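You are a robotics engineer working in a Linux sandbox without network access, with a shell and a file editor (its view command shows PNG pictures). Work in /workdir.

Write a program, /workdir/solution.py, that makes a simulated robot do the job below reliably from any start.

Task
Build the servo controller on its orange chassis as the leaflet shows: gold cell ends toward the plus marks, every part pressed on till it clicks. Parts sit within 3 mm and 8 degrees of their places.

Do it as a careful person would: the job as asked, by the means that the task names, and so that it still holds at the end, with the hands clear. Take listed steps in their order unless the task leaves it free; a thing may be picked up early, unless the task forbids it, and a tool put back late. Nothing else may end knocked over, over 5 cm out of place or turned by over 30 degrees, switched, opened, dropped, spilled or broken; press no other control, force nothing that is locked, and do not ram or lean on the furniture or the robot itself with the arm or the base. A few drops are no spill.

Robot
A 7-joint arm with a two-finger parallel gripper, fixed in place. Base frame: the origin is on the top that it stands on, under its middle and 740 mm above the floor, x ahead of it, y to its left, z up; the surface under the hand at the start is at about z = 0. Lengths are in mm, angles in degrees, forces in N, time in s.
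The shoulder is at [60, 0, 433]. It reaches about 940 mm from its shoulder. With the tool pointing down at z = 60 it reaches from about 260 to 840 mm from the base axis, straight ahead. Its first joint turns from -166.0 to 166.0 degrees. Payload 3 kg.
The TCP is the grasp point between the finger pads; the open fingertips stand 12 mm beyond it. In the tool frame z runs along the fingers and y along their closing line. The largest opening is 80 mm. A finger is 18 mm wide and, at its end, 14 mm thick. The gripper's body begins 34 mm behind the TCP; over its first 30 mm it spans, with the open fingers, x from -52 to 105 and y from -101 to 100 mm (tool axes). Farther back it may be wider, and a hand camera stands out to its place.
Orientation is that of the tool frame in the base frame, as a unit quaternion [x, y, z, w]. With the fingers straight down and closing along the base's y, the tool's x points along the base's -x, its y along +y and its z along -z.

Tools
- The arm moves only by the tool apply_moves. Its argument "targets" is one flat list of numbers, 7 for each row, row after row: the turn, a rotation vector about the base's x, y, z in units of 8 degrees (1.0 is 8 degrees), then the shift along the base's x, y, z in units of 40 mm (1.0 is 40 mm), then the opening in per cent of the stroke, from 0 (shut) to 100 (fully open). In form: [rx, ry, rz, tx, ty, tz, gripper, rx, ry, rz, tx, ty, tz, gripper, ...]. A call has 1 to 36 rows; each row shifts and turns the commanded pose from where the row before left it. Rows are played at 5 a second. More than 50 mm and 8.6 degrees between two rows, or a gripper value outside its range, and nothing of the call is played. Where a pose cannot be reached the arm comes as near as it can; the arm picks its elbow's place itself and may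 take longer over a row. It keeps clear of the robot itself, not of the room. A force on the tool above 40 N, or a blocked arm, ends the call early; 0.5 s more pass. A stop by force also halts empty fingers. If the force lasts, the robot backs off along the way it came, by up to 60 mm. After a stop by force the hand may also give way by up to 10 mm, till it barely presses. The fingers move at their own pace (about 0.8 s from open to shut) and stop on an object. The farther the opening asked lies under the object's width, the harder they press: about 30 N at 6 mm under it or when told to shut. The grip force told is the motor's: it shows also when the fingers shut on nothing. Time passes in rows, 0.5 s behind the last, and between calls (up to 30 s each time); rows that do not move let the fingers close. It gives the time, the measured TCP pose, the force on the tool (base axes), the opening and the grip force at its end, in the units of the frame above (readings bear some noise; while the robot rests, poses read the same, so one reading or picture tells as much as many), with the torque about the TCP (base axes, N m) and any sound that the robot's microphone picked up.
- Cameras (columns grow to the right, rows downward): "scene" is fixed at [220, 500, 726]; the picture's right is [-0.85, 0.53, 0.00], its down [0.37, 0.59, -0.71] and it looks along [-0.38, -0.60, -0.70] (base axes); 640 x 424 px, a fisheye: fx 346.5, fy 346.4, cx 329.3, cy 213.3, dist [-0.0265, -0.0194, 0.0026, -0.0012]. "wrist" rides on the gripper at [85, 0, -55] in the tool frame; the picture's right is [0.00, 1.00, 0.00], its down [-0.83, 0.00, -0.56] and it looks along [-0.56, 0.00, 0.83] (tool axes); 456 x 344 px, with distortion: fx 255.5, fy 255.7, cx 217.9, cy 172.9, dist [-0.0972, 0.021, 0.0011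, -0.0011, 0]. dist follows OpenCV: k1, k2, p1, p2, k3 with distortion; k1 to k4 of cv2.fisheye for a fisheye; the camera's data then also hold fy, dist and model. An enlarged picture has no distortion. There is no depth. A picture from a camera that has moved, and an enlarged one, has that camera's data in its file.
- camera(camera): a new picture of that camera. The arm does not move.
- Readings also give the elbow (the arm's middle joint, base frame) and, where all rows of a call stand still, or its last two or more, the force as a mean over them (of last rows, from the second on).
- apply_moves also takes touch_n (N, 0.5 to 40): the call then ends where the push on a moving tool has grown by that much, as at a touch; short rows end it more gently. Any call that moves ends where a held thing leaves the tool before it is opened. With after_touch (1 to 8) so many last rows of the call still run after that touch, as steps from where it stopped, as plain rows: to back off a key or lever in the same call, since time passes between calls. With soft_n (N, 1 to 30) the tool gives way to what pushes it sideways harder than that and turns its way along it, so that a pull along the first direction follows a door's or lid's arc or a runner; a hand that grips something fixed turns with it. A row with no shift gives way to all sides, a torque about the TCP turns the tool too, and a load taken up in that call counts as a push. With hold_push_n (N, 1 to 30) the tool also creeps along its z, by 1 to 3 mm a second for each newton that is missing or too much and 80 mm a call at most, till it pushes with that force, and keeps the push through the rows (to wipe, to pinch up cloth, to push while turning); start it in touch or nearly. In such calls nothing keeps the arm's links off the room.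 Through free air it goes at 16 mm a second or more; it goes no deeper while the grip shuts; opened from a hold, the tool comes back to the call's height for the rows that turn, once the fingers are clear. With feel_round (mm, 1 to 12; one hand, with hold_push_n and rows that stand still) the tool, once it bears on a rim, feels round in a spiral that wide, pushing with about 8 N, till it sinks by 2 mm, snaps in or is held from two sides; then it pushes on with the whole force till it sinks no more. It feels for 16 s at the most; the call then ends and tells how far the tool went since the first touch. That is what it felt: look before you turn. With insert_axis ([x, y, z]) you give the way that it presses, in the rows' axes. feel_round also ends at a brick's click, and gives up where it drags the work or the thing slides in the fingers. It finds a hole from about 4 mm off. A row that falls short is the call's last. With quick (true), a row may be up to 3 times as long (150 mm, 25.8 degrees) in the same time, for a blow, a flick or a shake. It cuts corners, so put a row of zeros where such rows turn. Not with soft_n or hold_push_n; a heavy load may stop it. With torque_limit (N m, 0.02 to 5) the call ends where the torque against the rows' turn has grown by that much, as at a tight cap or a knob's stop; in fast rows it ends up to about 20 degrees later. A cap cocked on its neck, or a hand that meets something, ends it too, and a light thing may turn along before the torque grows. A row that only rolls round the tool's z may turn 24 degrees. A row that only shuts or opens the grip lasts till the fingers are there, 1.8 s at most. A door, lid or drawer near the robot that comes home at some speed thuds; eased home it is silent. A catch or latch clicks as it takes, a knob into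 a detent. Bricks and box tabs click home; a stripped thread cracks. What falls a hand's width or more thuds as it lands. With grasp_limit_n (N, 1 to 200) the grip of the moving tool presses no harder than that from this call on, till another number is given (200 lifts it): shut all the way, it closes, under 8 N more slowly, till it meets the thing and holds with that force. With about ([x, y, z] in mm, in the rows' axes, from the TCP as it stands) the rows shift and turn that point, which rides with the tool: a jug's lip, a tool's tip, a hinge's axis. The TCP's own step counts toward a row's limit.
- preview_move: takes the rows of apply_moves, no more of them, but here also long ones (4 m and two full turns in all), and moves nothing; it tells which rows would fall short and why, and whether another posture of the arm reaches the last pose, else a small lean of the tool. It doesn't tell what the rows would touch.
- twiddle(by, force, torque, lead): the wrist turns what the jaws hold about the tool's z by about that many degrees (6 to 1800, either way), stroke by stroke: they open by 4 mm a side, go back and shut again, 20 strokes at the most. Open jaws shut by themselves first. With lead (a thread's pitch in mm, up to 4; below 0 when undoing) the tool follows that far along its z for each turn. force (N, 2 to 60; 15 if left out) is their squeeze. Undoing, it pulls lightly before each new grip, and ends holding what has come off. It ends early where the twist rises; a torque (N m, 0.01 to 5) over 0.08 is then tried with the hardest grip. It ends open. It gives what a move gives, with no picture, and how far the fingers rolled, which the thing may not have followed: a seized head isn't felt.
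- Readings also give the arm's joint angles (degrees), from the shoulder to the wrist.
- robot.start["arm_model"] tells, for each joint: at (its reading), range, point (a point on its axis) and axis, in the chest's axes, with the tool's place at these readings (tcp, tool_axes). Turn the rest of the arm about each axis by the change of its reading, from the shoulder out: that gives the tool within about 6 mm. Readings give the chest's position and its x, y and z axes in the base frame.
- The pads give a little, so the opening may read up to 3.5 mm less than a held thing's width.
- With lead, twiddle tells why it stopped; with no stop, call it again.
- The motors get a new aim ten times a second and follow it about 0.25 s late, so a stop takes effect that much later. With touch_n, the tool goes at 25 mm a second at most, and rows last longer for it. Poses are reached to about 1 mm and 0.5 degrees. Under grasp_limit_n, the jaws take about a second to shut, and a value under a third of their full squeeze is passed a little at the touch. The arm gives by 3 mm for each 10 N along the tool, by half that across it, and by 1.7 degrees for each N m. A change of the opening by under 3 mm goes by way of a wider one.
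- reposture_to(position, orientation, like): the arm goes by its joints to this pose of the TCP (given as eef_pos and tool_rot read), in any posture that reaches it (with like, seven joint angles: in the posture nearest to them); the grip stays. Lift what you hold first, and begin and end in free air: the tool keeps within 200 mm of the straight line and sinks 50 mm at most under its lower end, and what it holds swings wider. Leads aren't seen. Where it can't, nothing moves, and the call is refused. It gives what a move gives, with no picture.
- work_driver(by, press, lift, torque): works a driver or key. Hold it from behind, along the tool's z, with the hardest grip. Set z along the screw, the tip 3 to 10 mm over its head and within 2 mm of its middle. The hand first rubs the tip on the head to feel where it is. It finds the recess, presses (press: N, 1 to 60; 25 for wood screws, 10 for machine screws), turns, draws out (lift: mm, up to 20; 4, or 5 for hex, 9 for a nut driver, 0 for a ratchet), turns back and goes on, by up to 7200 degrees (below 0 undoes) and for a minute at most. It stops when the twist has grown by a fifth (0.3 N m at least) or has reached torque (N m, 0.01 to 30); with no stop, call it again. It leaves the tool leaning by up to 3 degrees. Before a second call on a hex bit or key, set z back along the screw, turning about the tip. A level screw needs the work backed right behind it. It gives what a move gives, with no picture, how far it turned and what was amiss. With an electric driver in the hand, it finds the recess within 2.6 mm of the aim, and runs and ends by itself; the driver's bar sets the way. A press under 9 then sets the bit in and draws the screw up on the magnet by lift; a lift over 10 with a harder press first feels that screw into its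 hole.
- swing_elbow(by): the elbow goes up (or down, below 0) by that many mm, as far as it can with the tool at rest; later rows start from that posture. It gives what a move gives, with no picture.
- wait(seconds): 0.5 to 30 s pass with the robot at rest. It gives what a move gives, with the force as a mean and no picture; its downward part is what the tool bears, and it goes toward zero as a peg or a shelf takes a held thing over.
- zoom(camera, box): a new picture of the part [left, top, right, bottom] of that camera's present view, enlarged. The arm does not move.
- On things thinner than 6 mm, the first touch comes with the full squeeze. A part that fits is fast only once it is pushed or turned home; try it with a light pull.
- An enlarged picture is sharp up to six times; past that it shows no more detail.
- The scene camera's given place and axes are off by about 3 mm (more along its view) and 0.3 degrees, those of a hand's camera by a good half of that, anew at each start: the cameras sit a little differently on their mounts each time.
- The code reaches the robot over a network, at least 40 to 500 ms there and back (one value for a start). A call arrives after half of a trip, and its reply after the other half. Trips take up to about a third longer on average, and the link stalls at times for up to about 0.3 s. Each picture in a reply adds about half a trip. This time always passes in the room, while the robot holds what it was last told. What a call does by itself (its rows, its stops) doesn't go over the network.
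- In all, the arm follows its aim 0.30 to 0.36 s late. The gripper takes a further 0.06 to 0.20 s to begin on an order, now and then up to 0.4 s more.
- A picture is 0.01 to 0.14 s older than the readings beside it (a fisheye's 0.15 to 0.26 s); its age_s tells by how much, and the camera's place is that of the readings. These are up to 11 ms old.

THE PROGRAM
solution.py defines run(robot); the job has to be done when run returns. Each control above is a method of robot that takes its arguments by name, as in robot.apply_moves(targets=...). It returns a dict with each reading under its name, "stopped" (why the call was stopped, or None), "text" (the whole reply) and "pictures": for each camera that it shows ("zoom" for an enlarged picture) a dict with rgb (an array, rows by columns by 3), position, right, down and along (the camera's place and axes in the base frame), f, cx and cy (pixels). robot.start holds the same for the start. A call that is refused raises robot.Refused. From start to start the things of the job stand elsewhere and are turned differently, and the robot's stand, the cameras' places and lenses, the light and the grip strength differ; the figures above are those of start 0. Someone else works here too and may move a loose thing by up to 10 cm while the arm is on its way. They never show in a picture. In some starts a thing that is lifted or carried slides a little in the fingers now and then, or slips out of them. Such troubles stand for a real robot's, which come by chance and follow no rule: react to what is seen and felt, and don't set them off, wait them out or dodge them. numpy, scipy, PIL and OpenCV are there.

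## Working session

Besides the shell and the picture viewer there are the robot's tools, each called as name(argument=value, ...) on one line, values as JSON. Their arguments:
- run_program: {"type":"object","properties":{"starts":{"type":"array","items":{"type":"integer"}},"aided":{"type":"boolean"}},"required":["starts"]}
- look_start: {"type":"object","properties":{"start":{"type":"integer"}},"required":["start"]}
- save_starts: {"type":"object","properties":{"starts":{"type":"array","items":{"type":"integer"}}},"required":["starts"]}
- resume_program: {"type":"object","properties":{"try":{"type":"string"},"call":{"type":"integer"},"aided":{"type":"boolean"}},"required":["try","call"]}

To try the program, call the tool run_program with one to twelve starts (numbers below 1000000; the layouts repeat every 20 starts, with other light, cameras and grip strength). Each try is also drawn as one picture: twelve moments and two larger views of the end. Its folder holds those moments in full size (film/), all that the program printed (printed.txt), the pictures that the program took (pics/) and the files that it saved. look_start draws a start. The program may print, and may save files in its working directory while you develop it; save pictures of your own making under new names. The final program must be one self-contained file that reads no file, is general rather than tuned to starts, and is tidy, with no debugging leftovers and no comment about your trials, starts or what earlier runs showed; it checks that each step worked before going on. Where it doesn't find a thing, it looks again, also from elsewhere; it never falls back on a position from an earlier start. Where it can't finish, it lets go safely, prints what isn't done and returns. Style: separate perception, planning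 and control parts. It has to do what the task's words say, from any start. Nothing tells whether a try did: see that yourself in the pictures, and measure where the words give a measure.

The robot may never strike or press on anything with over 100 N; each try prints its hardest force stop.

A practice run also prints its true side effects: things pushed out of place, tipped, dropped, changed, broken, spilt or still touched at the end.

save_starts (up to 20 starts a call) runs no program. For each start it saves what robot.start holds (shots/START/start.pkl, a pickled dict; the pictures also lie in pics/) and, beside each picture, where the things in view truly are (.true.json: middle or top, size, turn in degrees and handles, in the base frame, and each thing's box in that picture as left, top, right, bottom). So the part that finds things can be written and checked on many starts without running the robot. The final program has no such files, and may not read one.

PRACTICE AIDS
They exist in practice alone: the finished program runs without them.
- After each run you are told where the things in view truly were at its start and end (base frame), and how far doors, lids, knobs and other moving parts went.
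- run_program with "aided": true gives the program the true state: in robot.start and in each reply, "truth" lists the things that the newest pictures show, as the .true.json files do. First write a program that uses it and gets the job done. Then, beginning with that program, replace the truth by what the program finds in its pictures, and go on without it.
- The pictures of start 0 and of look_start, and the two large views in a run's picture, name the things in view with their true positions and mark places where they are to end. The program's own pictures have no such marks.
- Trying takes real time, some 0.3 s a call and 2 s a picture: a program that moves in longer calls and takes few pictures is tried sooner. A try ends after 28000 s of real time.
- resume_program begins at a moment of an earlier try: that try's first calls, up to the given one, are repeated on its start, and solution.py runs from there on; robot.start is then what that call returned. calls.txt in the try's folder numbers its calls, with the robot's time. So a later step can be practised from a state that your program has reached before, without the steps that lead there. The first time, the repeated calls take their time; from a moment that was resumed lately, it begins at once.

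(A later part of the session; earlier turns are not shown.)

```bash
cd /workdir/src; cat c_vision.py c_search.py
```

```text
# ======================================================================================
# Perception: pictures, and matching shapes to them
# ======================================================================================

# Coloured classes as (direction, tolerance, least strength) in the plane of log(red / green), log(blue / green).
HUES = {ORANGE: (-42, 22, 0.62), RED: (-4, 19, 0.5), PURPLE: (58, 24, 0.3), BLUE: (132, 28, 0.3),
        GREEN: (-146, 30, 0.22), YELLOW: (-80, 16, 0.75)}
WOOD_CHROMA = np.array([0.19, -0.32])
LEVEL_MOVES, ALL_MOVES = (0, 1, 5), (0, 1, 2, 3, 4, 5)


def chroma(rgb):
    """Per pixel, log(red / green), log(blue / green) and the brightness."""
    level = cv2.GaussianBlur(np.asarray(rgb, np.float32), (0, 0), 0.6) + 6
    return np.log(level[..., 0] / level[..., 1]), np.log(level[..., 2] / level[..., 1]), level.max(-1)


class WhiteBalance:
    """Learns the camera's colour cast from the deepest common shade of the bench's wood; glare makes the wood paler."""
    CASTS = np.linspace(-0.17, 0.17, 35)

    def __init__(self):
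        self.counts = np.zeros((len(self.CASTS) - 1,) * 2)

    def learn(self, rgb):
        a, b, value = chroma(rgb)
        self.counts += np.histogram2d(a[value > 70] - WOOD_CHROMA[0], b[value > 70] - WOOD_CHROMA[1], self.CASTS)[0]

    @property
    def cast(self):
        counts = cv2.GaussianBlur(self.counts, (0, 0), 1.2)
        merit = counts * (counts > 0.1 * counts.max()) * np.exp(-self.CASTS[1:] / 0.04)
        return self.CASTS[list(np.unravel_index(merit.argmax(), merit.shape))] + 0.005


def colour_classes(rgb, cast):
    a, b, value = chroma(rgb)
    a, b = a - cast[0], b - cast[1]
    strength, direction = np.hypot(a, b), np.degrees(np.arctan2(b, a))
    woodiness = (a * WOOD_CHROMA[0] + b * WOOD_CHROMA[1]) / (WOOD_CHROMA @ WOOD_CHROMA)
    wood = (woodiness > 0.53) & (woodiness < 1.8) & (abs(direction + 58) < 17)
    usual = np.median(value[wood]) if wood.mean() > 0.03 else 140.0
    classes = np.where(wood & (value > 0.3 * usual), WOOD, 0)
    for colour, (hue, tolerance, least) in HUES.items():
        off_hue = abs((direction - hue + 180) % 360 - 180)
        classes |= colour * ((off_hue < tolerance) & (strength > least) & (value > 0.22 * usual))
    classes |= LIME * (((classes & GREEN) > 0) & ((direction % 360 > 210) | (value > 0.75 * usual)))
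    neutral = strength < 0.24
    classes |= DARK * ((neutral & (value < 0.66 * usual)) | ((strength < 0.6) & (value < 0.36 * usual)))
    classes |= LIGHT * (neutral & (value > 0.56 * usual) & ~wood)
    return np.where(classes > 0, classes, MUDDY)


class View:
    """A picture of the hand's camera, taken with the tool at this pose and the camera at this pose in the tool's frame.

    It is clear where no finger covers it. Screens are things that may hide a part. Muted pixels tell nothing by their
    colour.
    """

    def __init__(self, picture, tool, mount, opening, cast):
        self.rgb, self.tool, self.camera = np.asarray(picture['rgb']), tool, tool @ mount
        self.height, self.width = self.rgb.shape[:2]
        self.focal = np.array([picture['f'], picture.get('fy', picture['f'])])
        self.centre = np.array([picture['cx'], picture['cy']]) - 0.5
        self.distortion = np.array(picture.get('dist', np.zeros(5)), float)
        self.classes = colour_classes(self.rgb, cast)
        self.blurs = {}
        self.clear = ~self.covered(fingers(opening).at(tool), 1.0)
        self.screens, self.muted = Boxes(), ~self.clear

    def covered(self, boxes, slack):
        """The pixels that these boxes, grown by the slack, cover."""
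        mask = np.zeros((self.height, self.width), np.uint8)
        for frame, half in zip(boxes.frames, boxes.halves):
            pixels = self.project(carry(frame, CUBE * (half + slack)))
            cv2.fillConvexPoly(mask, cv2.convexHull(np.clip(pixels, -2e4, 2e4).astype(np.int32)), 1)
        return mask > 0

    def distort(self, xy):
        k1, k2, p1, p2, k3 = self.distortion
        x, y, r2 = xy[..., 0], xy[..., 1], np.minimum(dot(xy, xy), 2.0)
        tangential = np.stack([2 * p1 * x * y + p2 * (r2 + 2 * x * x), p1 * (r2 + 2 * y * y) + 2 * p2 * x * y], -1)
        return xy * (1 + r2 * (k1 + r2 * (k2 + r2 * k3)))[..., None] + tangential

    def project(self, points, camera=None):
        local = carry(inv(self.camera if camera is None else camera), points)
        xy = np.clip(local[..., :2] / np.maximum(local[..., 2:], 1.0), -30, 30)
        return self.distort(xy) * self.focal + self.centre

    def on_level(self, pixels, z):
        """Where the rays of these pixels meet the level z."""
        xy = seen = (np.asarray(pixels, float) - self.centre) / self.focal
        for _ in range(8):
            xy = xy + seen - self.distort(xy)
        rays = np.concatenate([xy, np.ones_like(xy[..., :1])], -1) @ self.camera[:3, :3].T
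        return self.camera[:3, 3] + rays * (z - self.camera[2, 3]) / np.minimum(rays[..., 2:], -0.05)

    def pixels_per_mm(self, point):
        return self.focal[0] / max(carry(inv(self.camera), point)[2], 1.0)

    def shows(self, pixels, border=1):
        inside = ((pixels >= border) & (pixels <= np.array([self.width, self.height]) - 1 - border)).all(-1)
        return inside & self.lookup(self.clear, pixels)

    def tells(self, pixels):
        return self.shows(pixels) & ~self.lookup(self.muted, pixels)

    def unscreened(self, points):
        return ~self.screens.hide(points, self.camera[:3, 3], -0.7)

    def lookup(self, image, pixels):
        return image[np.clip(np.rint(pixels[..., 1]), 0, self.height - 1).astype(int),
                     np.clip(np.rint(pixels[..., 0]), 0, self.width - 1).astype(int)]

    def profiles(self, pixels, blur):
        """The picture's colours at these pixels, blurred, on a scale that suits dark and bright places alike."""
        if blur not in self.blurs:
            self.blurs[blur] = cv2.GaussianBlur(np.sqrt(self.rgb.astype(np.float32) + 8), (0, 0), blur)
        at = [pixels[..., 1], pixels[..., 0]]
        return np.stack([map_coordinates(self.blurs[blur][..., k], at, order=1, mode='nearest') for k in range(3)], -1)

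    def eye(self, T):
        return carry(inv(T), self.camera[:3, 3])


@dataclass
class EdgeMatch:
    """Edge samples of a shape, and the edges of one picture that were found across them."""
    view: View
    rows: np.ndarray
    targets: np.ndarray
    normals: np.ndarray
    weights: np.ndarray

    def misses(self, T, camera=None):
        return dot(self.view.project(carry(T, self.rows[:, :3]), camera) - self.targets, self.normals)


def match_edges(view, shape, T, reach):
    """Look across each visible edge, up to reach mm either way, for the picture's sharpest change."""
    scale = view.pixels_per_mm(carry(T, shape.middle))
    rows = shape.edges(view.eye(T), details=reach < 1.7 and scale > 1.2)
    rows = rows[view.shows(view.project(carry(T, rows[:, :3])), 3) & view.unscreened(carry(T, rows[:, :3]))]
    pixels = view.project(carry(T, rows[:, :3]))
    normals = unit(view.project(carry(T, rows[:, :3] + rows[:, 3:6])) - pixels) @ [[0, 1], [-1, 0]]
    span = max(reach * scale, 2.0)
    step = max(span / 14, 0.5)
    offsets = np.arange(-np.ceil(span / step) - 1, np.ceil(span / step) + 1.5) * step
    blur = 0.7 if step < 0.9 else 1.5 if step < 2 else 3.0
    colours = view.profiles(pixels[:, None] + offsets[:, None] * normals[:, None], blur)
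    change = norm(colours[:, 2:] - colours[:, :-2], axis=-1) / (2 * step) * max(blur, 1.0)
    peak = (change[:, 1:-1] >= change[:, 2:]) & (change[:, 1:-1] >= change[:, :-2])
    merit = peak * np.minimum(change[:, 1:-1], 0.7 + 0.3 * change[:, 1:-1]) * np.exp(-(offsets[2:-2] / span) ** 2)
    best, each = merit.argmax(1) + 1, np.arange(len(rows))
    before, at, after = (change[each, best + k] for k in (-1, 0, 1))
    between = np.clip(0.5 * (after - before) / np.maximum(2 * at - before - after, 1e-6), -1, 1)
    found = offsets[best + 1] + step * between
    weights = np.clip((at - 0.1) / 0.5, 0, 1) * (merit.max(1, initial=0) > 0)
    return EdgeMatch(view, rows, pixels + found[:, None] * normals, normals, weights)


def robust_solve(misses, weights, spread, stiffness):
    """The parameters that make misses(parameters) small, with outliers played down; stiffness holds them near 0."""
    x = np.zeros(len(stiffness))
    now = misses(x)
    slopes = np.stack([(misses(step) - now) / 0.01 for step in 0.01 * np.eye(len(x))], -1)
    for widen in (4, 2, 1.4, 1, 1, 1):
        w = weights / (1 + ((now + slopes @ x) / (spread * widen)) ** 2) ** 2
        x = -np.linalg.solve((slopes.T * w) @ slopes + np.diag(stiffness), (slopes.T * w) @ now)
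    return x


def moved_by(T, shape, moves, amounts, axes):
    """T after small moves about the shape's middle; moves 0 to 2 shift along these axes, 3 to 5 turn round them."""
    step, pivot = np.zeros(6), pose(carry(T, shape.middle))
    step[list(moves)], pivot[:3, :3] = amounts, axes
    return pivot @ twist(step) @ inv(pivot) @ T


def refine(shape, T, views, reaches, moves=LEVEL_MOVES, axes=np.eye(3)):
    """Move a shape until its edges lie on those of the pictures."""
    for reach in reaches:
        matches = [match_edges(view, shape, T, reach) for view in views]
        spreads = [max(0.3 * reach * view.pixels_per_mm(carry(T, shape.middle)), 0.7) for view in views]

        def misses(x):
            return np.concatenate([m.misses(moved_by(T, shape, moves, x, axes)) for m in matches])

        amounts = robust_solve(misses, np.concatenate([m.weights for m in matches]),
                               np.repeat(spreads, [len(m.rows) for m in matches]), np.full(len(moves), 0.5))
        T = moved_by(T, shape, moves, amounts, axes)
    return T


def calibrate(shape, T, views, mount):
    """The pose of a fixed shape and the camera's pose on the hand, from pictures taken from all round, near and far."""
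    for reach in (10, 8, 6, 5, 4, 3, 1.6, 1.2, 0.8, 0.6):
        matches = [match_edges(view, shape, T, reach) for view in views]
        moves = (0, 1, 2, 5)

        def misses(x):
            moved = moved_by(T, shape, moves, x[6:], np.eye(3))
            return np.concatenate([m.misses(moved, m.view.camera @ twist(x[:6])) for m in matches])

        x = robust_solve(misses, np.concatenate([m.weights for m in matches]), max(0.6 * reach, 0.6), np.full(10, 0.5))
        T, mount = moved_by(T, shape, moves, x[6:], np.eye(3)), mount @ twist(x[:6])
        for view in views:
            view.camera = view.tool @ mount
    return T, mount


# ======================================================================================
# Perception: finding things
# ======================================================================================

SURE, GOOD, LIKELY = 0.78, 0.68, 0.6

# The turns that lay a shape on each of its sides; for a shape with a shorter period, the last ones add nothing.
SIDES = pose(pitch=(0, 180, 90, 0, 270, 0), roll=(0, 0, 0, 90, 0, 270))


def score_of(fit):
    return fit[0]


def blobs(view, shape, colour=None, but=Boxes()):
    """The places where the picture has a patch, of the shape's colour or the given one, about as large as the shape."""
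    patches = ((view.classes & (colour or shape.colour)) > 0) & ~view.muted & ~view.covered(but, 2.0)
    joint = max(int(min(shape.size) * view.focal[0] / view.camera[2, 3] / 2), 1) if shape is DRIVER else 1
    patches = cv2.morphologyEx(patches.astype(np.uint8), cv2.MORPH_CLOSE, np.ones((joint, joint)))
    _, _, stats, centres = cv2.connectedComponentsWithStats(patches)
    spots = view.on_level(centres[1:], shape.middle[2])
    areas = stats[1:, cv2.CC_STAT_AREA] / np.array([view.pixels_per_mm(spot) ** 2 for spot in spots])
    shares = areas / np.prod(np.sort(shape.size)[1:])
    return spots[(shares > (0.04 if shape is DRIVER else 0.15)) & (shares < 4) & (stats[1:, cv2.CC_STAT_AREA] >= 5)]


def on_wood(view, shape, spot):
    """Whether the picture shows the bench's wood round a shape at this spot."""
    rings = np.array([disc(spot, shape.size.max() / 2 + gap) for gap in (14, 30)]).reshape(-1, 2)
    pixels = view.project(np.c_[rings, np.zeros(len(rings))])
    return ((view.lookup(view.classes, pixels) & WOOD) > 0)[view.shows(pixels)].sum() >= 7


def colour_match(view, shape, T, shifts=np.zeros((1, 3)), most=1000):
    """For each shift of T, from 0 to 1: the faces have their colours, and the shape's colour ends at its outline."""
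    points, colours, squareness = shape.faces(view.eye(T))
    centre, points = carry(T, shape.middle), carry(T, points)
    seen, (weights, agreement) = view.unscreened(points), np.zeros((2, len(shifts)))
    for colour in np.unique(colours):
        group = np.nonzero(colours == colour)[0]
        weight, group = squareness[group].sum() ** 0.4, group[:most]
        pixels = view.project(points[group] + shifts[:, None])
        shown = (view.tells(pixels) & seen[group]) * squareness[group] * weight / squareness[group].sum()
        weights += shown.sum(1)
        agreement += (shown * ((view.lookup(view.classes, pixels) & colour) > 0)).sum(1)
    around = outline(view, shape, T, 2 + 0.02 * shape.size.max() * view.pixels_per_mm(centre))
    around = around + (view.project(centre + shifts) - view.project(centre))[:, None]
    shown = view.tells(around)
    spill = (shown & ((view.lookup(view.classes, around) & shape.colour) > 0)).sum(1) / np.maximum(shown.sum(1), 1)
    in_sight = (view.tells(view.project(points[:30] + shifts[:, None])) & seen[:30]).mean(1)
    return agreement / np.maximum(weights, 1e-6) * (1 - 0.6 * spill) * np.minimum(2 * in_sight, 1)


def outline(view, shape, T, gap):
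    """Pixels all round the shape's picture, gap pixels outside it."""
    hull = cv2.convexHull(view.project(carry(T, shape.corners)).astype(np.float32))[:, 0]
    sides = np.roll(hull, -1, 0) - hull
    ends = np.cumsum(norm(sides, axis=1))
    along = (np.arange(40) + 0.5) / 40 * ends[-1]
    side = np.searchsorted(ends, along)
    way = unit(sides[side])
    return hull[side] + sides[side] - way * (ends[side] - along)[:, None] + gap * way @ [[0, -1], [1, 0]]


def edge_match(view, shape, T):
    """The share of the shape's edges that the picture shows in their place."""
    match = match_edges(view, shape, T, 1.5)
    tolerance = max(0.45 * view.pixels_per_mm(carry(T, shape.middle)), 0.8)
    hits = np.minimum(2 * match.weights, 1) * np.exp(-(match.misses(T) / tolerance) ** 4)
    return float(hits.sum() / max(len(hits), 20))


def likeness(view, shape, T):
    """From 0 to 1, how well the picture shows the shape at T."""
    return float(np.sqrt(colour_match(view, shape, T)[0] * edge_match(view, shape, T)))


def best_shifts(view, shape, T, yaws, step, count):
    """For each turn of T about the upright, (score, pose) at the shift that suits the colours best; best first."""
    shifts = step * np.array([(x, y, 0) for x in range(-count, count + 1) for y in range(-count, count + 1)])
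    shifts = shifts[norm(shifts, axis=1).argsort()]
    guesses = []
    for yaw in yaws:
        turned = moved_by(T, shape, (5,), (yaw,), np.eye(3))
        scores = colour_match(view, shape, turned, shifts, 40 if count > 3 else 200)
        guesses.append((scores.max(), shifted(turned, *shifts[scores.argmax()])))
    return sorted(guesses, key=lambda guess: -guess[0])


def locate(view, shape, spot, rest=pose()):
    """The likeness and the pose of the shape's best fit near a spot, resting as given and turned any way."""
    step, period = shape.size.max() / 16, shape.period if tilt(rest) < 5 else 360
    at_spot = shifted(rest, *(spot - carry(rest, shape.middle))[:2])
    guesses = best_shifts(view, shape, at_spot, np.arange(0, max(period, 1), 12), step, 4)
    tried, best = [], (0.0, None)
    for score, T in guesses:
        if len(tried) == 4 or score < max(0.75 * guesses[0][0], 0.3):
            break
        if all(norm(turn_between(T, other)) > 30 for other in tried):
            tried.append(T)
            for finer in (2, 5):
                T = best_shifts(view, shape, T, np.array([0, -6, 6, -12, 12]) / finer, step / finer, 2)[0][1]
            T = refine(shape, T, [view], (3, 2, 1.5, 1.2, 0.8, 0.6))
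            best = max(best, (likeness(view, shape, T), T), key=score_of)
    return best


def relocate(view, shape, T, moves=LEVEL_MOVES):
    """The likeness and the pose of a shape thought to be at T; it counts as moved only if that fits clearly better."""
    kept = refine(shape, T, [view], (1.5, 1.5, 1, 0.6), moves)
    score = likeness(view, shape, kept)
    other, moved = (0.0, None) if score > SURE else locate(view, shape, carry(T, shape.middle), T)
    return (other, nearest_alike(shape, moved, T)) if other > max(score + 0.1, 0.5) else (score, kept)


@dataclass(eq=False)
class Sighting:
    score: float
    shape: Shape
    place: np.ndarray

    def clashes(self, other):
        """Whether both cannot be true, as one lies within the other. A cell may lie on its rest."""
        return ({self.shape, other.shape} != {CELL, CELL_REST} and apart(self.place, other.place) < 250
                and self.shape.bounds.gap(self.place, other.shape.bounds.at(other.place))[0] < -5)


class Search:
    """Collects, picture by picture, sightings of some parts among things that are known."""

    def __init__(self, parts, assembly, known):
        self.parts, self.assembly, self.known, self.sightings, self.tried = parts, assembly, known, [], []

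    def leads(self, view):
        """(shape, spot) for each patch of a wide picture that deserves a closer look."""
        for shape in sorted({part.shape for part in self.parts}, key=lambda shape: -shape.size.prod()):
            for spot in [*blobs(view, shape, but=self.assembly), *blobs(view, shape, ~WOOD, self.assembly)]:
                if (not self.settles(shape, spot, view) and norm(spot - SHOULDER) < 950 and on_wood(view, shape, spot)
                        and not any(tried is shape and norm(spot - at) < 0.4 * shape.size.max()
                                    and (seen is view or score < 0.4) for tried, at, seen, score in self.tried)):
                    self.tried.append([shape, spot, view, 0.0])
                    yield shape, spot

    def settles(self, shape, spot, view):
        """Whether all parts of this shape have been seen for sure, or the patch at the spot is some other thing."""
        sure = [s for s in self.sightings if s.score > (LIKELY if s.shape.size.max() > 100 else SURE)]
        others = [s.shape.bounds.at(s.place) for s in sure if {s.shape, shape} != {CELL, CELL_REST}]
        found = sum(s.shape is shape and s.score > SURE for s in sure)
        return (found >= sum(part.shape is shape for part in self.parts)
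                or sum(others, self.known).hide(spot, view.camera[:3, 3], -2)[0])

    def judge(self, view, shape, spot):
        """Follow up the last lead in an enlarged picture."""
        patches = [at for at in blobs(view, shape, but=self.assembly) if norm(at - spot) < 0.7 * shape.size.max()]
        score, place = locate(view, shape, np.mean(patches, axis=0)) if patches else (0.0, None)
        self.tried[-1][3] = score
        if score > 0.4:
            new = Sighting(score, shape, place)
            if not any(old.score >= score and old.clashes(new) for old in self.sightings):
                self.sightings = [old for old in self.sightings if not old.clashes(new)] + [new]

    def best(self, least):
        """Pairs of a part and the best sighting of its shape that scores at least this much."""
        left = sorted((s for s in self.sightings if s.score >= least), key=lambda sighting: -sighting.score)
        for part in self.parts:
            sighting = next((s for s in left if s.shape is part.shape), None)
            if sighting is not None:
                left.remove(sighting)
                yield part, sighting


def newness(view, shape, spot):
    """Per pixel, from 0 to 1, how much of a patch the size of the shape at the spot has its colours, unmuted."""
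    blur = 0.22 * np.median(shape.size) * view.pixels_per_mm(spot)
    patches = (np.float32(((view.classes & colours) > 0) & ~view.muted) for colours in (shape.palette, shape.colour))
    any_colour, own_colour = (cv2.GaussianBlur(p, (0, 0), blur, borderType=cv2.BORDER_CONSTANT) for p in patches)
    return (any_colour + np.minimum(own_colour / shape.colour_share, 1)) / 2


def new_patches(view, shape):
    """(newness, spot on the bench behind it) for each patch of a wide picture that may be the shape."""
    image = newness(view, shape, view.on_level(view.centre, 30))
    highest = (image > 0.2) & (image > cv2.dilate(image, np.ones((21, 21))) - 0.01)
    _, _, _, peaks = cv2.connectedComponentsWithStats(np.uint8(highest))
    return zip(view.lookup(image, peaks[1:]), view.on_level(peaks[1:], shape.size.min() / 2))


def evidence(view, shape, T, shifts, most):
    """For each shift of T, the area of the faces that lies on new patches of their colours, less that on others."""
    points, colours, squareness = shape.faces(view.eye(T))
    points, colours, areas = carry(T, points[:most]), colours[:most], squareness[:most] * max(len(points) / most, 1)
    pixels = view.project(points + shifts[:, None])
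    agreeing = view.lookup(view.classes, pixels) & colours
    votes = np.where(agreeing == 0, -0.7, ((agreeing & ~WOOD) > 0) * np.where(view.tells(pixels), 1, 0.15))
    return (votes * view.shows(pixels)) @ areas


def fit_freely(views, shape, spot, seeds):
    """The likeness and the pose of the shape's best fit, lying any way near a spot, to pictures from several sides.

    It is tried on each of its sides and askew; the best guesses are improved by colour, then by their edges. A fit that
    is sunk in the bench or in a known thing counts for less.
    """
    def climb(T, shifts, most=150):
        scores = sum(evidence(view, shape, T, shifts, most) for view in views)
        return scores.max(), shifted(T, *shifts[scores.argmax()])

    def wander(T, turn):
        fit = climb(T, size / 14 * near)
        for share in np.geomspace(1, 0.2, 20):
            turned = moved_by(fit[1], shape, (3, 4, 5), share * CHANCE.normal(0, turn, 3), np.eye(3))
            fit = max(fit, climb(turned, share * size / 14 * near), key=score_of)
        return fit[1]

    def polish(T):
        T = refine(shape, T, views, (3 + size / 40, 3, 3, 2, 2, 1.5, 1, 0.6), ALL_MOVES)
        sunk = -min(carry(T, shape.corners)[:, 2].min() + 1.5, shape.core.gap(T, views[0].screens)[0] + 3.5, 0)
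        return np.mean(sorted(likeness(view, shape, T) for view in views)[-3:]) - 0.06 * sunk, T

    size, points, near = shape.size.max(), spot + 3 * lattice(10), lattice(1)
    points = points[points[:, 2] > shape.size.min() / 2 - 2]
    centre = points[sum(view.lookup(newness(view, shape, spot), view.project(points)) for view in views).argmax()]
    wide, square = (3 + size / 22) * lattice(4), []
    for side, sector in itertools.product(SIDES[:{0: 3, 180: 4, 360: 6}[shape.period]], range(0, 360, 60)):
        rests = shape.lowered(pose(centre, sector + np.arange(0, 60, 15)) @ side @ pose(-shape.middle))
        shifts = wide + max(centre[2] - carry(rests[0], shape.middle)[2], 0) * UP
        square.append(max((climb(T, shifts[shifts[:, 2] > -2], 40) for T in rests), key=score_of))
    askew = [climb(T @ pose(-shape.middle), size / 10 * lattice(2), 60)
             for T in pose(centre, *CHANCE.uniform(-180, 180, (3, 120)))]
    fits = seeds + [wander(T, turn) for guesses, turn in ((square, 4), (askew, 14))
                    for _, T in sorted(guesses, key=score_of)[-12:]]
    best = max(map(polish, fits), key=score_of)
    for _ in range(8):
        nudge = CHANCE.normal(size=6) * np.repeat((1 + size / 80, 2 + 100 / size), 3)
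        best = max(best, polish(moved_by(best[1], shape, ALL_MOVES, nudge, np.eye(3))), key=score_of)
    return best


def plus_end(views, chassis, holder_x):
    """1 or -1: the way along the chassis's x in which the white plus mark lies from the middle of a cell holder."""
    patch = np.array([(x, y, PLATE_TOP) for x in range(-5, 6) for y in range(-4, 5)])
    paleness = {1: [], -1: []}
    for view, end in itertools.product(views, paleness):
        pixels = view.project(carry(chassis, patch + (holder_x + end * PLUS_X, PLUS_Y, 0)))
        if view.shows(pixels).all():
            green = view.lookup(view.rgb[..., 1], pixels)
            paleness[end].append(np.percentile(green, 92) - np.percentile(green, 45))
    log('plus', {k: np.round(v) for k, v in paleness.items()})  # DEV
    return max(paleness, key=lambda end: np.median(paleness[end] or 0))
```

```bash
cd /workdir/src; cat c_world.py d_arm.py f_control.py
```

```text
GRID_STEP = 6.0
GRID = np.stack(np.meshgrid(np.arange(-700, 1200, GRID_STEP), np.arange(-1000, 1000, GRID_STEP), 0.0), -1)[:, :, 0]
OWN_BODY = Boxes.spanning((-202, 147, -133, 217, 69, 100), (-112, 112, -112, 112, 0, 70),
                          (-30, 140, -100, 100, 100, 500))


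def all_below(height):
    """The room over the bench up to this height, to keep the hand above things that are not known."""
    return Boxes.spanning((-900, 1200, -1200, 1200, 0, height))


class Bench:
    """What is known of the work place: the chassis, the parts, the leaflet, the walls and what else is there."""

    def __init__(self, hand_at, scene_camera):
        self.parts, self.chassis, self.views = kit(), None, []
        self.sure_room = disc((60, 0), 330) + disc(hand_at, 160)
        self.scene_camera = Boxes([pose(scene_camera)], [(60, 60, 60)])
        self.leaflet = self.cell_rest = self.walls = self.strangers = self.vacated = Boxes()
        self.wood = np.zeros(GRID.shape[:2], bool)

    def assembly(self, but=None, fine=False):
        """The chassis and the parts fitted to it."""
        if self.chassis is None:
            return Boxes()
        fitted = [(p.shape.boxes if fine else p.shape.bounds).at(p.place)
                  for p in self.parts if p.fitted and p is not but]
        return sum(fitted, (CHASSIS.boxes if fine else CHASSIS.bounds).at(self.chassis))

    def loose(self, but=None, fine=False):
        return sum(((p.shape.boxes if fine else p.shape.bounds).at(p.place)
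                    for p in self.parts if not p.fitted and p.place is not None and p is not but), Boxes())

    def fixtures(self):
        return self.walls + self.scene_camera + self.leaflet + self.cell_rest + self.strangers

    def room(self, but=None, fine=False):
        """All that the arm must keep off, but for one part."""
        return self.fixtures() + self.assembly(but, fine) + self.loose(but, fine)

    def screens(self, part, spot):
        """The well-known things that may hide a part at this spot."""
        things = self.assembly(part, True) + self.loose(part, True) + self.cell_rest + PEDESTAL
        return things.around(spot, part.shape.size.max() + 70)

    def mute_known(self, view, shape):
        """Mute the pixels of a view whose colours are the shape's, but which the known things would have anyway."""
        things = [(CHASSIS, self.chassis)] + [(p.shape, p.place) for p in self.parts if p.place is not None]
        layers = [(solid.box().at(T), solid.colour) for known, T in things for solid in known.solids]
        layers += [(box, GREY) for box in self.cell_rest + OWN_BODY]
        layers.sort(key=lambda layer: -layer[0].lowest(pose(pitch=180))[0])
        floor = view.on_level(np.stack(np.meshgrid(range(0, view.width, 2), range(0, view.height, 2)), -1) + 0.5, 0)
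        expected = np.full(floor.shape[:2], WOOD, np.uint16)
        for box, colour in layers + [(box, 0xFFFF) for box in self.leaflet + self.walls]:
            behind = box.hide(floor, view.camera[:3, 3]).reshape(expected.shape)
            expected[behind] = (colour | RED * (colour == ORANGE)) & 0xFFFF
        expected = cv2.resize(expected, (view.width, view.height), interpolation=cv2.INTER_NEAREST)
        shown = np.where(view.classes & LIME, LIME, view.classes)
        view.muted |= ((shown & expected) > 0) & ((shown & shape.palette) > 0)

    def lead(self, part, newness, spot, eye):
        """How likely a new patch, seen from the eye before a spot on the bench, is this part, and where it lies."""
        way = np.linspace(eye, spot, 200)
        near = self.screens(part, spot).distance(way, 10) < 4
        spot = way[near.argmax()] if near.any() else spot
        doubt = norm(spot - SHOULDER) > 950 or (self.walls + self.leaflet).hide(spot, eye)[0]
        if part.last_seen is not None:
            doubt += 0.4 * self.strangers.hide(spot, eye)[0] + min(norm(spot[:2] - part.last_seen[:2, 3]) / 1000, 0.25)
        return newness - doubt, spot

    def in_seat(self, part):
        """Whether a part lies in its seat, or nearly."""
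        seat = self.chassis @ part.seat
        error = inv(seat) @ nearest_alike(part.shape, part.place, seat)
        return (norm(error[:2, 3]) < 2.5 and abs(error[2, 3]) < 4 + part.drop / 2
                and norm(turn_between(pose(), error)) < 15)

    def settled(self, shape, T):
        """T, moved onto the bench or the cell rest if the shape's lowest point is that near it."""
        on_rest = self.cell_rest.distance(carry(T, shape.middle) * (1, 1, 0) + (0, 0, REST_TOP / 2)) == 0
        floor = self.chassis[2, 3] + on_rest * REST_TOP
        return shifted(shape.lowered(T), z=floor) if abs(floor - carry(T, shape.corners)[:, 2].min()) < 4.5 else T

    def note(self, part, T):
        """The part lies at T now; None if it isn't known where."""
        if part.place is not None:
            self.vacated += part.shape.bounds.at(part.place)
            part.last_seen = part.place
        part.place = T

    def map_out(self):
        """Wall in the wood that was seen, and put boxes round the things on it that are not known."""
        known = OWN_BODY + self.leaflet + self.cell_rest + self.assembly() + self.loose() + self.vacated
        wood, strange = np.zeros((2, *GRID.shape[:2]), bool)
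        for view in self.views:
            pixels = view.project(GRID)
            shown, wooden = view.shows(pixels), (view.lookup(view.classes, pixels) & WOOD) > 0
            wood |= shown & wooden
            strange[shown & ~wooden] |= ~known.hide(GRID[shown & ~wooden], view.camera[:3, 3], 7)
        _, patches = cv2.connectedComponents(cv2.morphologyEx(wood.astype(np.uint8), cv2.MORPH_OPEN, np.ones((3, 3))))
        in_reach = np.bincount(patches[norm(GRID - (60, 0, 0), axis=-1) < 560])
        self.wood = np.isin(patches, [label for label in np.nonzero(in_reach > 150)[0] if label > 0])
        rim = cv2.convexHull(np.array([*GRID[self.wood][:, :2], *self.sure_room], np.float32))
        rim = cv2.approxPolyDP(rim, 12, True)[:, 0].astype(float)
        self.walls = Boxes()
        for a, b in zip(rim, np.roll(rim, -1, 0)):
            along = pose((*a, 0), np.degrees(np.arctan2(*(b - a)[::-1])))
            self.walls += Boxes.spanning((-100, norm(b - a) + 100, -400, 0, -100, 1500)).at(along)
        strange &= ~wood & (self.walls.distance(GRID, 30) > 15) & (norm(GRID - (60, 0, 0), axis=-1) < 900)
        self.strangers = self.boxes_round(cv2.morphologyEx(strange.astype(np.uint8), cv2.MORPH_OPEN, np.ones((2, 2))))

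    def boxes_round(self, cells):
        """Boxes over these cells of the grid, as high as no wood was seen through them."""
        _, labels = cv2.connectedComponents(cells)
        points, boxes = GRID[cells > 0], Boxes()
        heights = np.full(len(points), 280.0)
        for z, view in itertools.product(range(15, 280, 15), self.views):
            pixels = view.project(points + (0, 0, z))
            through = view.shows(pixels) & ((view.lookup(view.classes, pixels) & WOOD) > 0)
            heights[through] = np.minimum(heights[through], z)
        _, groups = np.unique(np.c_[labels[cells > 0], points[:, :2] // 100], axis=0, return_inverse=True)
        for group in np.unique(groups):
            (x, y), (length, width), yaw = cv2.minAreaRect(points[groups == group, :2].astype(np.float32))
            height = np.percentile(heights[groups == group], 90)
            boxes += Boxes([pose((x, y, height / 2), yaw)], [(length / 2 + 4, width / 2 + 4, height / 2)])
        return boxes

    def find_leaflet(self):
        """Look behind the chassis for the leaflet's front edge: wood before it and at both ends, and none behind."""
        along = np.linspace(-0.48, 0.48, 15) * LEAFLET_WIDTH
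        wooden = [(x, -9) for x in along] + [(s * (LEAFLET_WIDTH / 2 + 12), y) for s in (1, -1) for y in (-9, 3, 9)]
        paper = [(x, y) for x in along for y in (9, 40)]
        probes, wanted = np.array(wooden + paper), np.arange(len(wooden + paper)) < len(wooden)
        spots = np.array(list(itertools.product(range(-200, 200, 5), range(110, 400, 3))))
        yaws, scores = np.arange(-25, 25.1, 1.5), []
        for yaw in yaws:
            points = (spots[:, None] + probes @ pose(yaw=yaw)[:2, :2].T) @ self.chassis[:2, :2].T + self.chassis[:2, 3]
            cells = np.rint((points - GRID[0, 0, :2]) / GRID_STEP).astype(int)
            cells = np.clip(cells, 0, np.array(self.wood.shape[::-1]) - 1)
            right = self.wood[cells[..., 1], cells[..., 0]] == wanted
            scores.append((right[:, wanted].mean(1) + right[:, ~wanted].mean(1)) / 2)
        turn, spot = np.nonzero(np.array(scores) > max(np.max(scores) - 0.012, 0.8))
        if len(turn):
            self.leaflet = LEAFLET.at(self.chassis @ pose((*np.median(spots[spot], axis=0), 0), np.median(yaws[turn])))


# ======================================================================================
# Planning: the arm's kinematics and its clearance
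# ======================================================================================

SHOULDER = np.array([60.0, 0.0, 433.0])
LIMITS = np.array([[-164, 164], [-99, 99], [-120, 120], [6, 174], [-164, 164], [-33, 179], [-209, 119]], float)
JOINT_SIGN = np.array([1, 1, 1, -1, 1, -1, 1])
JOINT_ZERO = np.array([0, 0, 0, 0, 0, 180, 45])
JOINT_WEIGHT = np.array([1.0, 1.0, 0.7, 1.0, 0.8, 0.8, 0.45])
UPPER_ARM, FOREARM, ELBOW_OFFSET, WRIST_OFFSET = 316.0, 384.0, 82.5, 88.0
LINKS = [(0, 0, 0), (0, 0, -90), (0, UPPER_ARM, 90), (ELBOW_OFFSET, 0, 90), (-ELBOW_OFFSET, FOREARM, -90),
         (0, 0, 90), (WRIST_OFFSET, 0, 90)]
FLANGE_TO_TOOL = pose((0, 0, 207), 135)
TOOL_TO_CAMERA = pose((85, 0, -55), 0, -34.22) @ pose(yaw=90)

# Balls that cover the links, as (link, x, y, z, radius); the first ones make up the trunk.
TRUNK_BALLS = [(0, 0, 0, -290, 74), (0, 0, 0, -230, 62), (0, 0, 0, -170, 57), (0, 0, -20, -110, 58),
               (0, 0, -50, -55, 60), (0, 0, -72, 0, 60), (0, 0, 0, 0, 58), (1, 0, 0, 72, 60),
               (1, 0, -55, 50, 60), (1, 0, -110, 20, 58)]
ELBOW_BALLS = [(1, 0, -170, 0, 57), (2, 0, 0, -100, 57), (2, 40, 25, -45, 57), (2, 82, 55, 0, 57),
               (3, 0, 0, 55, 57), (3, -40, 45, 25, 57), (3, -82, 100, 0, 57), (4, 0, 0, -230, 57),
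               (4, 0, 35, -185, 45), (4, 0, 75, -140, 35)]
WRIST_BALLS = [(4, 0, 85, -95, 32), (4, 0, 88, -50, 38), (4, 0, 85, 0, 52), (5, 0, 0, 10, 54), (5, 45, 5, 5, 46),
               (5, 88, 35, 0, 49), (5, 88, -10, 0, 46), (6, 0, 0, 75, 47), (6, 45, 45, 82, 34)]
BALLS = np.array(TRUNK_BALLS + ELBOW_BALLS + WRIST_BALLS, float)
TRUNK, OUTER, WRIST = slice(len(TRUNK_BALLS)), slice(len(TRUNK_BALLS), None), slice(-len(WRIST_BALLS), None)
PEDESTAL = (Boxes.spanning((-202, 147, -123, 211, 69, 100), (-202, 141, -129, 217, 69, 100),
                           (-112, 112, -75, 75, 0, 70), (-75, 75, -112, 112, 0, 70),
                           (-100, 70, -100, 100, 100, 200), (-200, -115, 125, 210, 100, 1400))
            + Boxes(pose((60, 0, 150), (-60, -30, 0, 30, 60)), [(93, 25, 50)] * 5))
BENCH = Boxes.spanning((-2000, 2000, -2000, 2000, -100, 0))
HAND_BODY = (Boxes.spanning((-23, 23, -93, 93, -37, -34), (-23, 23, -97, 97, -41, -37), (-23, 23, -101, 101, -62, -41),
                            (-31, 31, -101, 101, -112, -62), (-53, -28, -18, 18, -82, -45), (28, 85, -8, 8, -98, -57))
             + Boxes.spanning((-19, 19, -12.5, 12.5, -24, 0)).at(TOOL_TO_CAMERA))
FINGERTIP = 12.0
PADS = Boxes.spanning((-7, 7, -40, 40, -5, FINGERTIP - 2))


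def finger(inner, outer):
    """The room that the finger on the side of +y takes while its pad goes from the outer place to the inner."""
    return Boxes.spanning((-9, 9, inner, outer + 14, -9, FINGERTIP), (-11, 11, inner + 8, outer + 26, -34, -9))


def fingers(opening, shut_to=None):
    """The room that the fingers take, at one opening or on their way between two."""
    one = finger((opening if shut_to is None else shut_to) / 2, opening / 2)
    return one + one.at(pose(yaw=180))


def link_frames(q):
    """The frames of the seven links and of the tool, (n, 8, 4, 4), for joint readings (n, 7)."""
    angles = np.radians(np.atleast_2d(q) * JOINT_SIGN + JOINT_ZERO)
    T, frames = pose(SHOULDER), []
    for (a, d, roll), c, s in zip(LINKS, np.cos(angles).T, np.sin(angles).T):
        turn = np.tile(np.eye(4), (len(angles), 1, 1))
        turn[:, 0, 0], turn[:, 0, 1], turn[:, 1, 0], turn[:, 1, 1], turn[:, 2, 3] = c, -s, s, c, d
        T = T @ pose((a, 0, 0), roll=roll) @ turn
        frames.append(T)
    return np.stack(frames + [T @ FLANGE_TO_TOOL], 1)


def postures_for(T, step=3.0):
    """The joint readings within the limits that put the tool at T, sampled along the last joint."""
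    flange = T @ inv(FLANGE_TO_TOOL)
    t7 = np.radians(np.arange(*LIMITS[6], step) + JOINT_ZERO[6])
    x6, y6 = np.outer(np.cos(t7), flange[:3, 0]) - np.outer(np.sin(t7), flange[:3, 1]), -flange[:3, 2]
    y5 = np.cross(y6, x6)
    v = flange[:3, 3] - WRIST_OFFSET * x6 - SHOULDER
    k_cos, k_sin = FOREARM * UPPER_ARM - ELBOW_OFFSET ** 2, ELBOW_OFFSET * (FOREARM + UPPER_ARM)
    stretch = (dot(v, v) - UPPER_ARM ** 2 - FOREARM ** 2 - 2 * ELBOW_OFFSET ** 2) / (2 * np.hypot(k_cos, k_sin))
    found = []
    with np.errstate(invalid='ignore'):
        t4 = -np.arccos(stretch) - np.arctan2(k_sin, k_cos)
        c4, s4 = np.cos(t4)[:, None], np.sin(t4)[:, None]
        across = UPPER_ARM * s4 + ELBOW_OFFSET * (c4 - 1)
        along = UPPER_ARM * c4 - ELBOW_OFFSET * s4 + FOREARM
        for wrist, side in itertools.product((1, -1), repeat=2):
            t6 = np.arctan2(dot(v, x6), v @ y6) + wrist * np.arccos(along[:, 0] / np.hypot(dot(v, x6), v @ y6))
            c6, s6 = np.cos(t6)[:, None], np.sin(t6)[:, None]
            z5, x5 = s6 * x6 + c6 * y6, c6 * x6 - s6 * y6
            x4 = (v - along * z5) / across
            t5 = np.arctan2(-dot(x4, y5), dot(x4, x5))
            x3, z3 = c4 * x4 - s4 * z5, s4 * x4 + c4 * z5
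            t1, t2 = np.arctan2(side * z3[:, 1], side * z3[:, 0]), side * np.arccos(z3[:, 2])
            x2 = np.c_[np.cos(t1) * np.cos(t2), np.sin(t1) * np.cos(t2), -np.sin(t2)]
            t3 = np.arctan2(x3[:, 1] * np.cos(t1) - x3[:, 0] * np.sin(t1), dot(x3, x2))
            found.append((np.degrees(np.c_[t1, t2, t3, t4, t5, t6, t7]) - JOINT_ZERO) * JOINT_SIGN)
        q = (np.concatenate(found) - LIMITS.mean(1) + 180) % 360 - 180 + LIMITS.mean(1)
        return q[limit_margin(q) > 0]


def limit_margin(q):
    return np.minimum(q - LIMITS[:, 0], LIMITS[:, 1] - q).min(-1)


def joint_distance(a, b):
    return norm((a - b) * JOINT_WEIGHT, axis=-1)


def comfort(q, hand, room):
    """How well each posture keeps the links clear: under 0 it is ruled out, 1 is ample."""
    frames = link_frames(q)
    on_link = frames[:, BALLS[:, 0].astype(int)]
    centres, radii = np.einsum('nbij,bj->nbi', on_link[..., :3, :3], BALLS[:, 1:4]) + on_link[..., :3, 3], BALLS[:, 4]
    wrist_to_trunk = (norm(centres[:, WRIST, None] - centres[:, None, TRUNK], axis=-1)
                      - radii[WRIST, None] - radii[TRUNK])
    trunk_in_tool = np.einsum('nbi,nij->nbj', centres[:, TRUNK] - frames[:, None, 7, :3, 3], frames[:, 7, :3, :3])
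    to_itself = np.minimum(wrist_to_trunk.min((1, 2)), (hand.distance(trunk_in_tool) - radii[TRUNK]).min(1) - 14)
    to_room = ((room + PEDESTAL + BENCH).distance(centres[:, OUTER]) - radii[OUTER]).min(1)
    elbow_height = frames[:, 3, 2, 3] - SHOULDER[2]
    return np.min([(limit_margin(q) - 1.5) / 12, (to_itself - 14) / 25, (to_room - 15) / 40,
                   (elbow_height + 60) / 150, np.ones(len(frames))], axis=0)


def stroke_postures(poses, hand, room):
    """Postures at the first pose from which the arm runs smoothly through the others, and their comfort."""
    first = q = postures_for(poses[0])
    if not len(q):
        return q, np.zeros(0)
    ease = comfort(q, hand, room)
    for T in poses[1:]:
        onward = postures_for(T)
        if not len(onward) or ease.max() <= 0:
            return first[:0], ease[:0]
        steps = norm(q[:, None] - onward, axis=-1)
        q = onward[steps.argmin(1)]
        ease = np.where(steps.min(1) < 30, np.minimum(ease, comfort(onward, Boxes(), room)[steps.argmin(1)]), -1)
    return first[ease > 0], ease[ease > 0]


def way_is_clear(a, b, hand, room, margin):
    """Whether the straight way in joint space is clear; near its ends the hand may be as close as it is there."""
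    q = np.linspace(a, b, int(abs(a - b).max() / 2.5) + 3)
    tools = link_frames(q)[:, 7]
    for things, wanted in ((room + BENCH, margin), (PEDESTAL, 16)):
        gaps = hand.gap(tools, things)
        if (gaps < min(wanted, gaps[0] - 2, gaps[-1] - 2)).any():
            return False
    ease = comfort(q, hand, room)
    return bool((ease >= min(0, ease[0] - 0.05, ease[-1] - 0.05)).all())


def plan_way(start, goal, hand, room, loft, margin=22.0):
    """Postures that lead from start to goal on clear straight ways in joint space, or None."""
    if way_is_clear(start, goal, hand, room, margin):
        return [goal]
    nodes = np.vstack([start, goal, waypoints(start, goal, hand, room, loft, margin)])
    heights = link_frames(nodes)[:, 7, 2, 3]
    cost = joint_distance(nodes[:, None], nodes) + 25 + 0.1 * (heights[:, None] + heights)
    cost[0, 1] = 0
    checked = set()
    for _ in range(250):
        length, before = dijkstra(cost, indices=0, return_predecessors=True)
        if not np.isfinite(length[1]):
            break
        path = [1]
        while path[0] != 0:
            path.insert(0, int(before[path[0]]))
        for i, j in zip(path, path[1:]):
            if (i, j) not in checked and not way_is_clear(nodes[i], nodes[j], hand, room, margin):
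                cost[i, j] = cost[j, i] = 0
                break
            checked.add((i, j))
        else:
            return list(nodes[path[1:]])
    return None


def waypoints(start, goal, hand, room, loft, margin):
    """Clear postures, tool down, between two postures and about the loft above them."""
    tools = link_frames(np.array([start, goal]))[:, 7]
    spots = tools[:, :3, 3] - [*SHOULDER[:2], 0]
    polar = np.c_[norm(spots[:, :2], axis=1), np.arctan2(spots[:, 1], spots[:, 0]), spots[:, 2]]
    nodes = []
    for share in np.tile([0, 0.25, 0.5, 0.75, 1], 18):
        radius, bearing, height = (1 - share) * polar[0] + share * polar[1]
        radius += CHANCE.uniform(0, 1) * (CHANCE.uniform(250, 420) - radius)
        between = (1 - share) * start + share * goal
        yaw = heading(link_frames(between)[0, 7]) + 180 + CHANCE.normal(0, 25)
        T = downward((SHOULDER[0] + radius * np.cos(bearing), radius * np.sin(bearing),
                      max(height, 110) + CHANCE.exponential(loft)), yaw)
        q = postures_for(T, 9)
        if len(q) and hand.gap(T, room + BENCH + PEDESTAL)[0] > margin + 5:
            q = q[comfort(q, hand, room) > 0.15]
            nodes += [q[joint_distance(q, near).argmin()] for near in (between, start, goal) if len(q)]
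    return np.unique(np.reshape(nodes, (-1, 7)), axis=0)


# ======================================================================================
# Control: the arm and its camera
# ======================================================================================

class Arm:
    """The robot's controls, with the pose that it was last told (aim) and what it reads.

    The mishaps are what may end a step early: a failed check, a refused call, or a fit with nothing to work on.
    """

    def __init__(self, robot):
        self.robot, self.opening, self.mount = robot, 80.0, TOOL_TO_CAMERA
        self.clicks, self.pops, self.camera_biases, self.balance = 0, 0, [], WhiteBalance()
        self.mishaps = (Trouble, robot.Refused, ValueError, IndexError)
        self.note(robot.start)
        self.aim = self.tool

    def note(self, reply):
        self.tool = pose(reply['eef_pos'])
        self.tool[:3, :3] = Rotation.from_quat(reply['tool_rot']).as_matrix()
        self.posture, self.width = np.array(reply['joint angles'], float), reply['gripper_width']
        self.force = np.array(reply.get('mean force', reply['wrist_force']), float)
        return self.listen(reply)

    def listen(self, reply):
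        """Count the parts that were heard to snap on, and those that popped off."""
        self.clicks += len(re.findall('snap|click', str(reply.get('heard'))))
        self.pops += len(re.findall('pop', str(reply.get('heard'))))
        if reply.get('heard') or reply.get('stopped'): log('    call', W[0].calls, reply.get('heard'), str(reply.get('stopped'))[:100], self.force)  # DEV
        return reply

    def move(self, T=None, opening=None, step=25.0, rests=0, **options):
        """Go straight to T, by step mm a row, and rest there; tells whether nothing stopped the arm.

        The robot rounds each row to tenths of a mm, so the rows lead through points that are rounded that way.
        """
        start, T = self.aim, self.aim if T is None else T
        self.opening = self.opening if opening is None else min(opening, 80.0)
        shift, turn, grip = T[:3, 3] - start[:3, 3], turn_between(start, T), self.opening / 0.8
        count = int(np.clip(np.ceil(max(norm(shift) / step, norm(turn) / 5)), 1, 36 - rests))
        points = np.linspace(start[:3, 3], T[:3, 3], count + 1).round(1)
        rows = [[*turn / 8 / count, *leg / 40, grip] for leg in np.diff(points, axis=0)] + [[0] * 6 + [grip]] * rests
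        reply = self.note(self.robot.apply_moves(targets=np.ravel(rows).tolist(), **options))
        self.aim = T
        if "on the row's line" in str(reply['stopped']):
            share = np.clip(dot(self.tool[:3, 3] - start[:3, 3], shift) / max(shift @ shift, 1e-6), 0, 1)
            self.aim = shifted(T, *(share - 1) * shift)
        elif reply['stopped'] or 'hold_push_n' in options or apart(self.tool, T) > 4 + 0.35 * norm(self.force):
            log('    short', W[0].calls, (self.tool - T)[:3, 3], self.force, shift, turn, self.posture, '' if reply['stopped'] else reply['text'][:600].replace(chr(10), ' | '))  # DEV
            self.aim = self.tool
            return False
        return not reply['stopped']

    def go(self, T=None, opening=None, **options):
        """A move that nothing should stop."""
        if not self.move(T, opening, **options):
            raise Trouble('the arm was stopped on its way')

    def ease_down(self, level, most):
        """Step down to a level or a click, giving way to side forces; tells whether it took less than most newtons."""
        unloaded = self.force[2]
        while self.tool[2, 3] > level + 0.5 and not self.clicks:
            before, heard = self.force[2] - unloaded, self.clicks  # DEV
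            if self.force[2] - unloaded > most or self.aim[2, 3] < level - 0.4 * most - 2:
                return False
            side = norm(self.force[:2])
            give = unit(self.force[:2]) * min(0.2 * side, 0.6) * (side > 0.8)
            if not self.move(shifted(self.aim, *give, -0.9), rests=2):
                return False
            if self.clicks != heard: log('   force before/after', round(before, 1), self.force, 'z', round(self.tool[2, 3] - level, 1))  # DEV
        return True

    def swing(self, goal, longest=70.0):
        """Go to a posture on the straight way in joint space, in legs short enough for the robot to keep to it."""
        change = abs(goal - self.posture) * (1, 1, 1, 1, 1, 1, 0.55)
        for q in np.linspace(self.posture, goal, int(change.max() / longest) + 2)[1:]:
            T = link_frames(q)[0, 7]
            try:
                reply = self.note(self.robot.reposture_to(
                    position=T[:3, 3].tolist(), orientation=Rotation.from_matrix(T[:3, :3]).as_quat().tolist(),
                    like=q.tolist()))
            except self.robot.Refused:
                log('REFUSED', round(longest), self.posture, q, str(sys.exc_info()[1])[:150], self.width)  # DEV
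                if longest > 10:
                    self.swing(q, longest / 3)
                elif not self.move(T):
                    raise Trouble('the arm found no way')
                continue
            self.aim = self.tool if reply['stopped'] else T
            if reply['stopped']:
                raise Trouble(f'the arm was stopped: {reply["stopped"]}')
            if abs(q - self.posture).max() > 10: log('DEV', q, self.posture)  # DEV

    def travel(self, strokes, room, load=Boxes()):
        """Go to where the first of the strokes that can be got to begins, and return that stroke."""
        for stroke, loft in zip(itertools.cycle(strokes), (50, 80, 120, 160)):
            if not len(load.frames) and self.opening > stroke.opening + 3:
                self.move(opening=stroke.opening)
            way = plan_way(self.posture, stroke.posture, HAND_BODY + fingers(self.width) + load, room, loft)
            if way is not None:
                for posture in way:
                    self.swing(posture)
                if apart(self.aim, stroke.poses[0]) < 15:
                    return stroke
        raise Trouble('there is no clear way for the arm')

    def look(self):
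        """A new picture. The camera's told pose is quieter than the tool's reading; its steady bias is taken out."""
        picture = self.listen(self.robot.camera(camera='wrist'))['pictures']['wrist']
        told = pose(picture['position'])
        told[:3, :3] = Rotation.from_matrix(np.c_[picture['right'], picture['down'], picture['along']]).as_matrix()
        tool = told @ inv(TOOL_TO_CAMERA)
        self.camera_biases.append([*(told - self.tool @ TOOL_TO_CAMERA)[:3, 3], *turn_between(self.tool, tool)])
        bias = np.mean(self.camera_biases, axis=0)
        tool = pose(told[:3, 3]) @ twist(-bias) @ pose(-told[:3, 3]) @ tool
        self.balance.learn(picture['rgb'])
        self.wide = View(picture, tool, self.mount, self.width, self.balance.cast)
        keep(picture, self)  # DEV
        return self.wide

    def zoom(self, points):
        """An enlarged picture round these points, from where the last look was taken."""
        size = np.array([self.wide.width, self.wide.height], float)
        pixels = np.clip(self.wide.project(points), 0, size)
        half = size / 2 * np.clip(((np.ptp(pixels, axis=0) + 8) / size).max(), 1 / 6, 1)
        middle = np.clip((pixels.min(0) + pixels.max(0)) / 2, half, size - half)
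        reply = self.listen(self.robot.zoom(camera='wrist', box=np.r_[middle - half, middle + half].tolist()))
        keep(reply['pictures']['zoom'], self)  # DEV
        return View(reply['pictures']['zoom'], self.wide.tool, self.mount, self.width, self.balance.cast)
```

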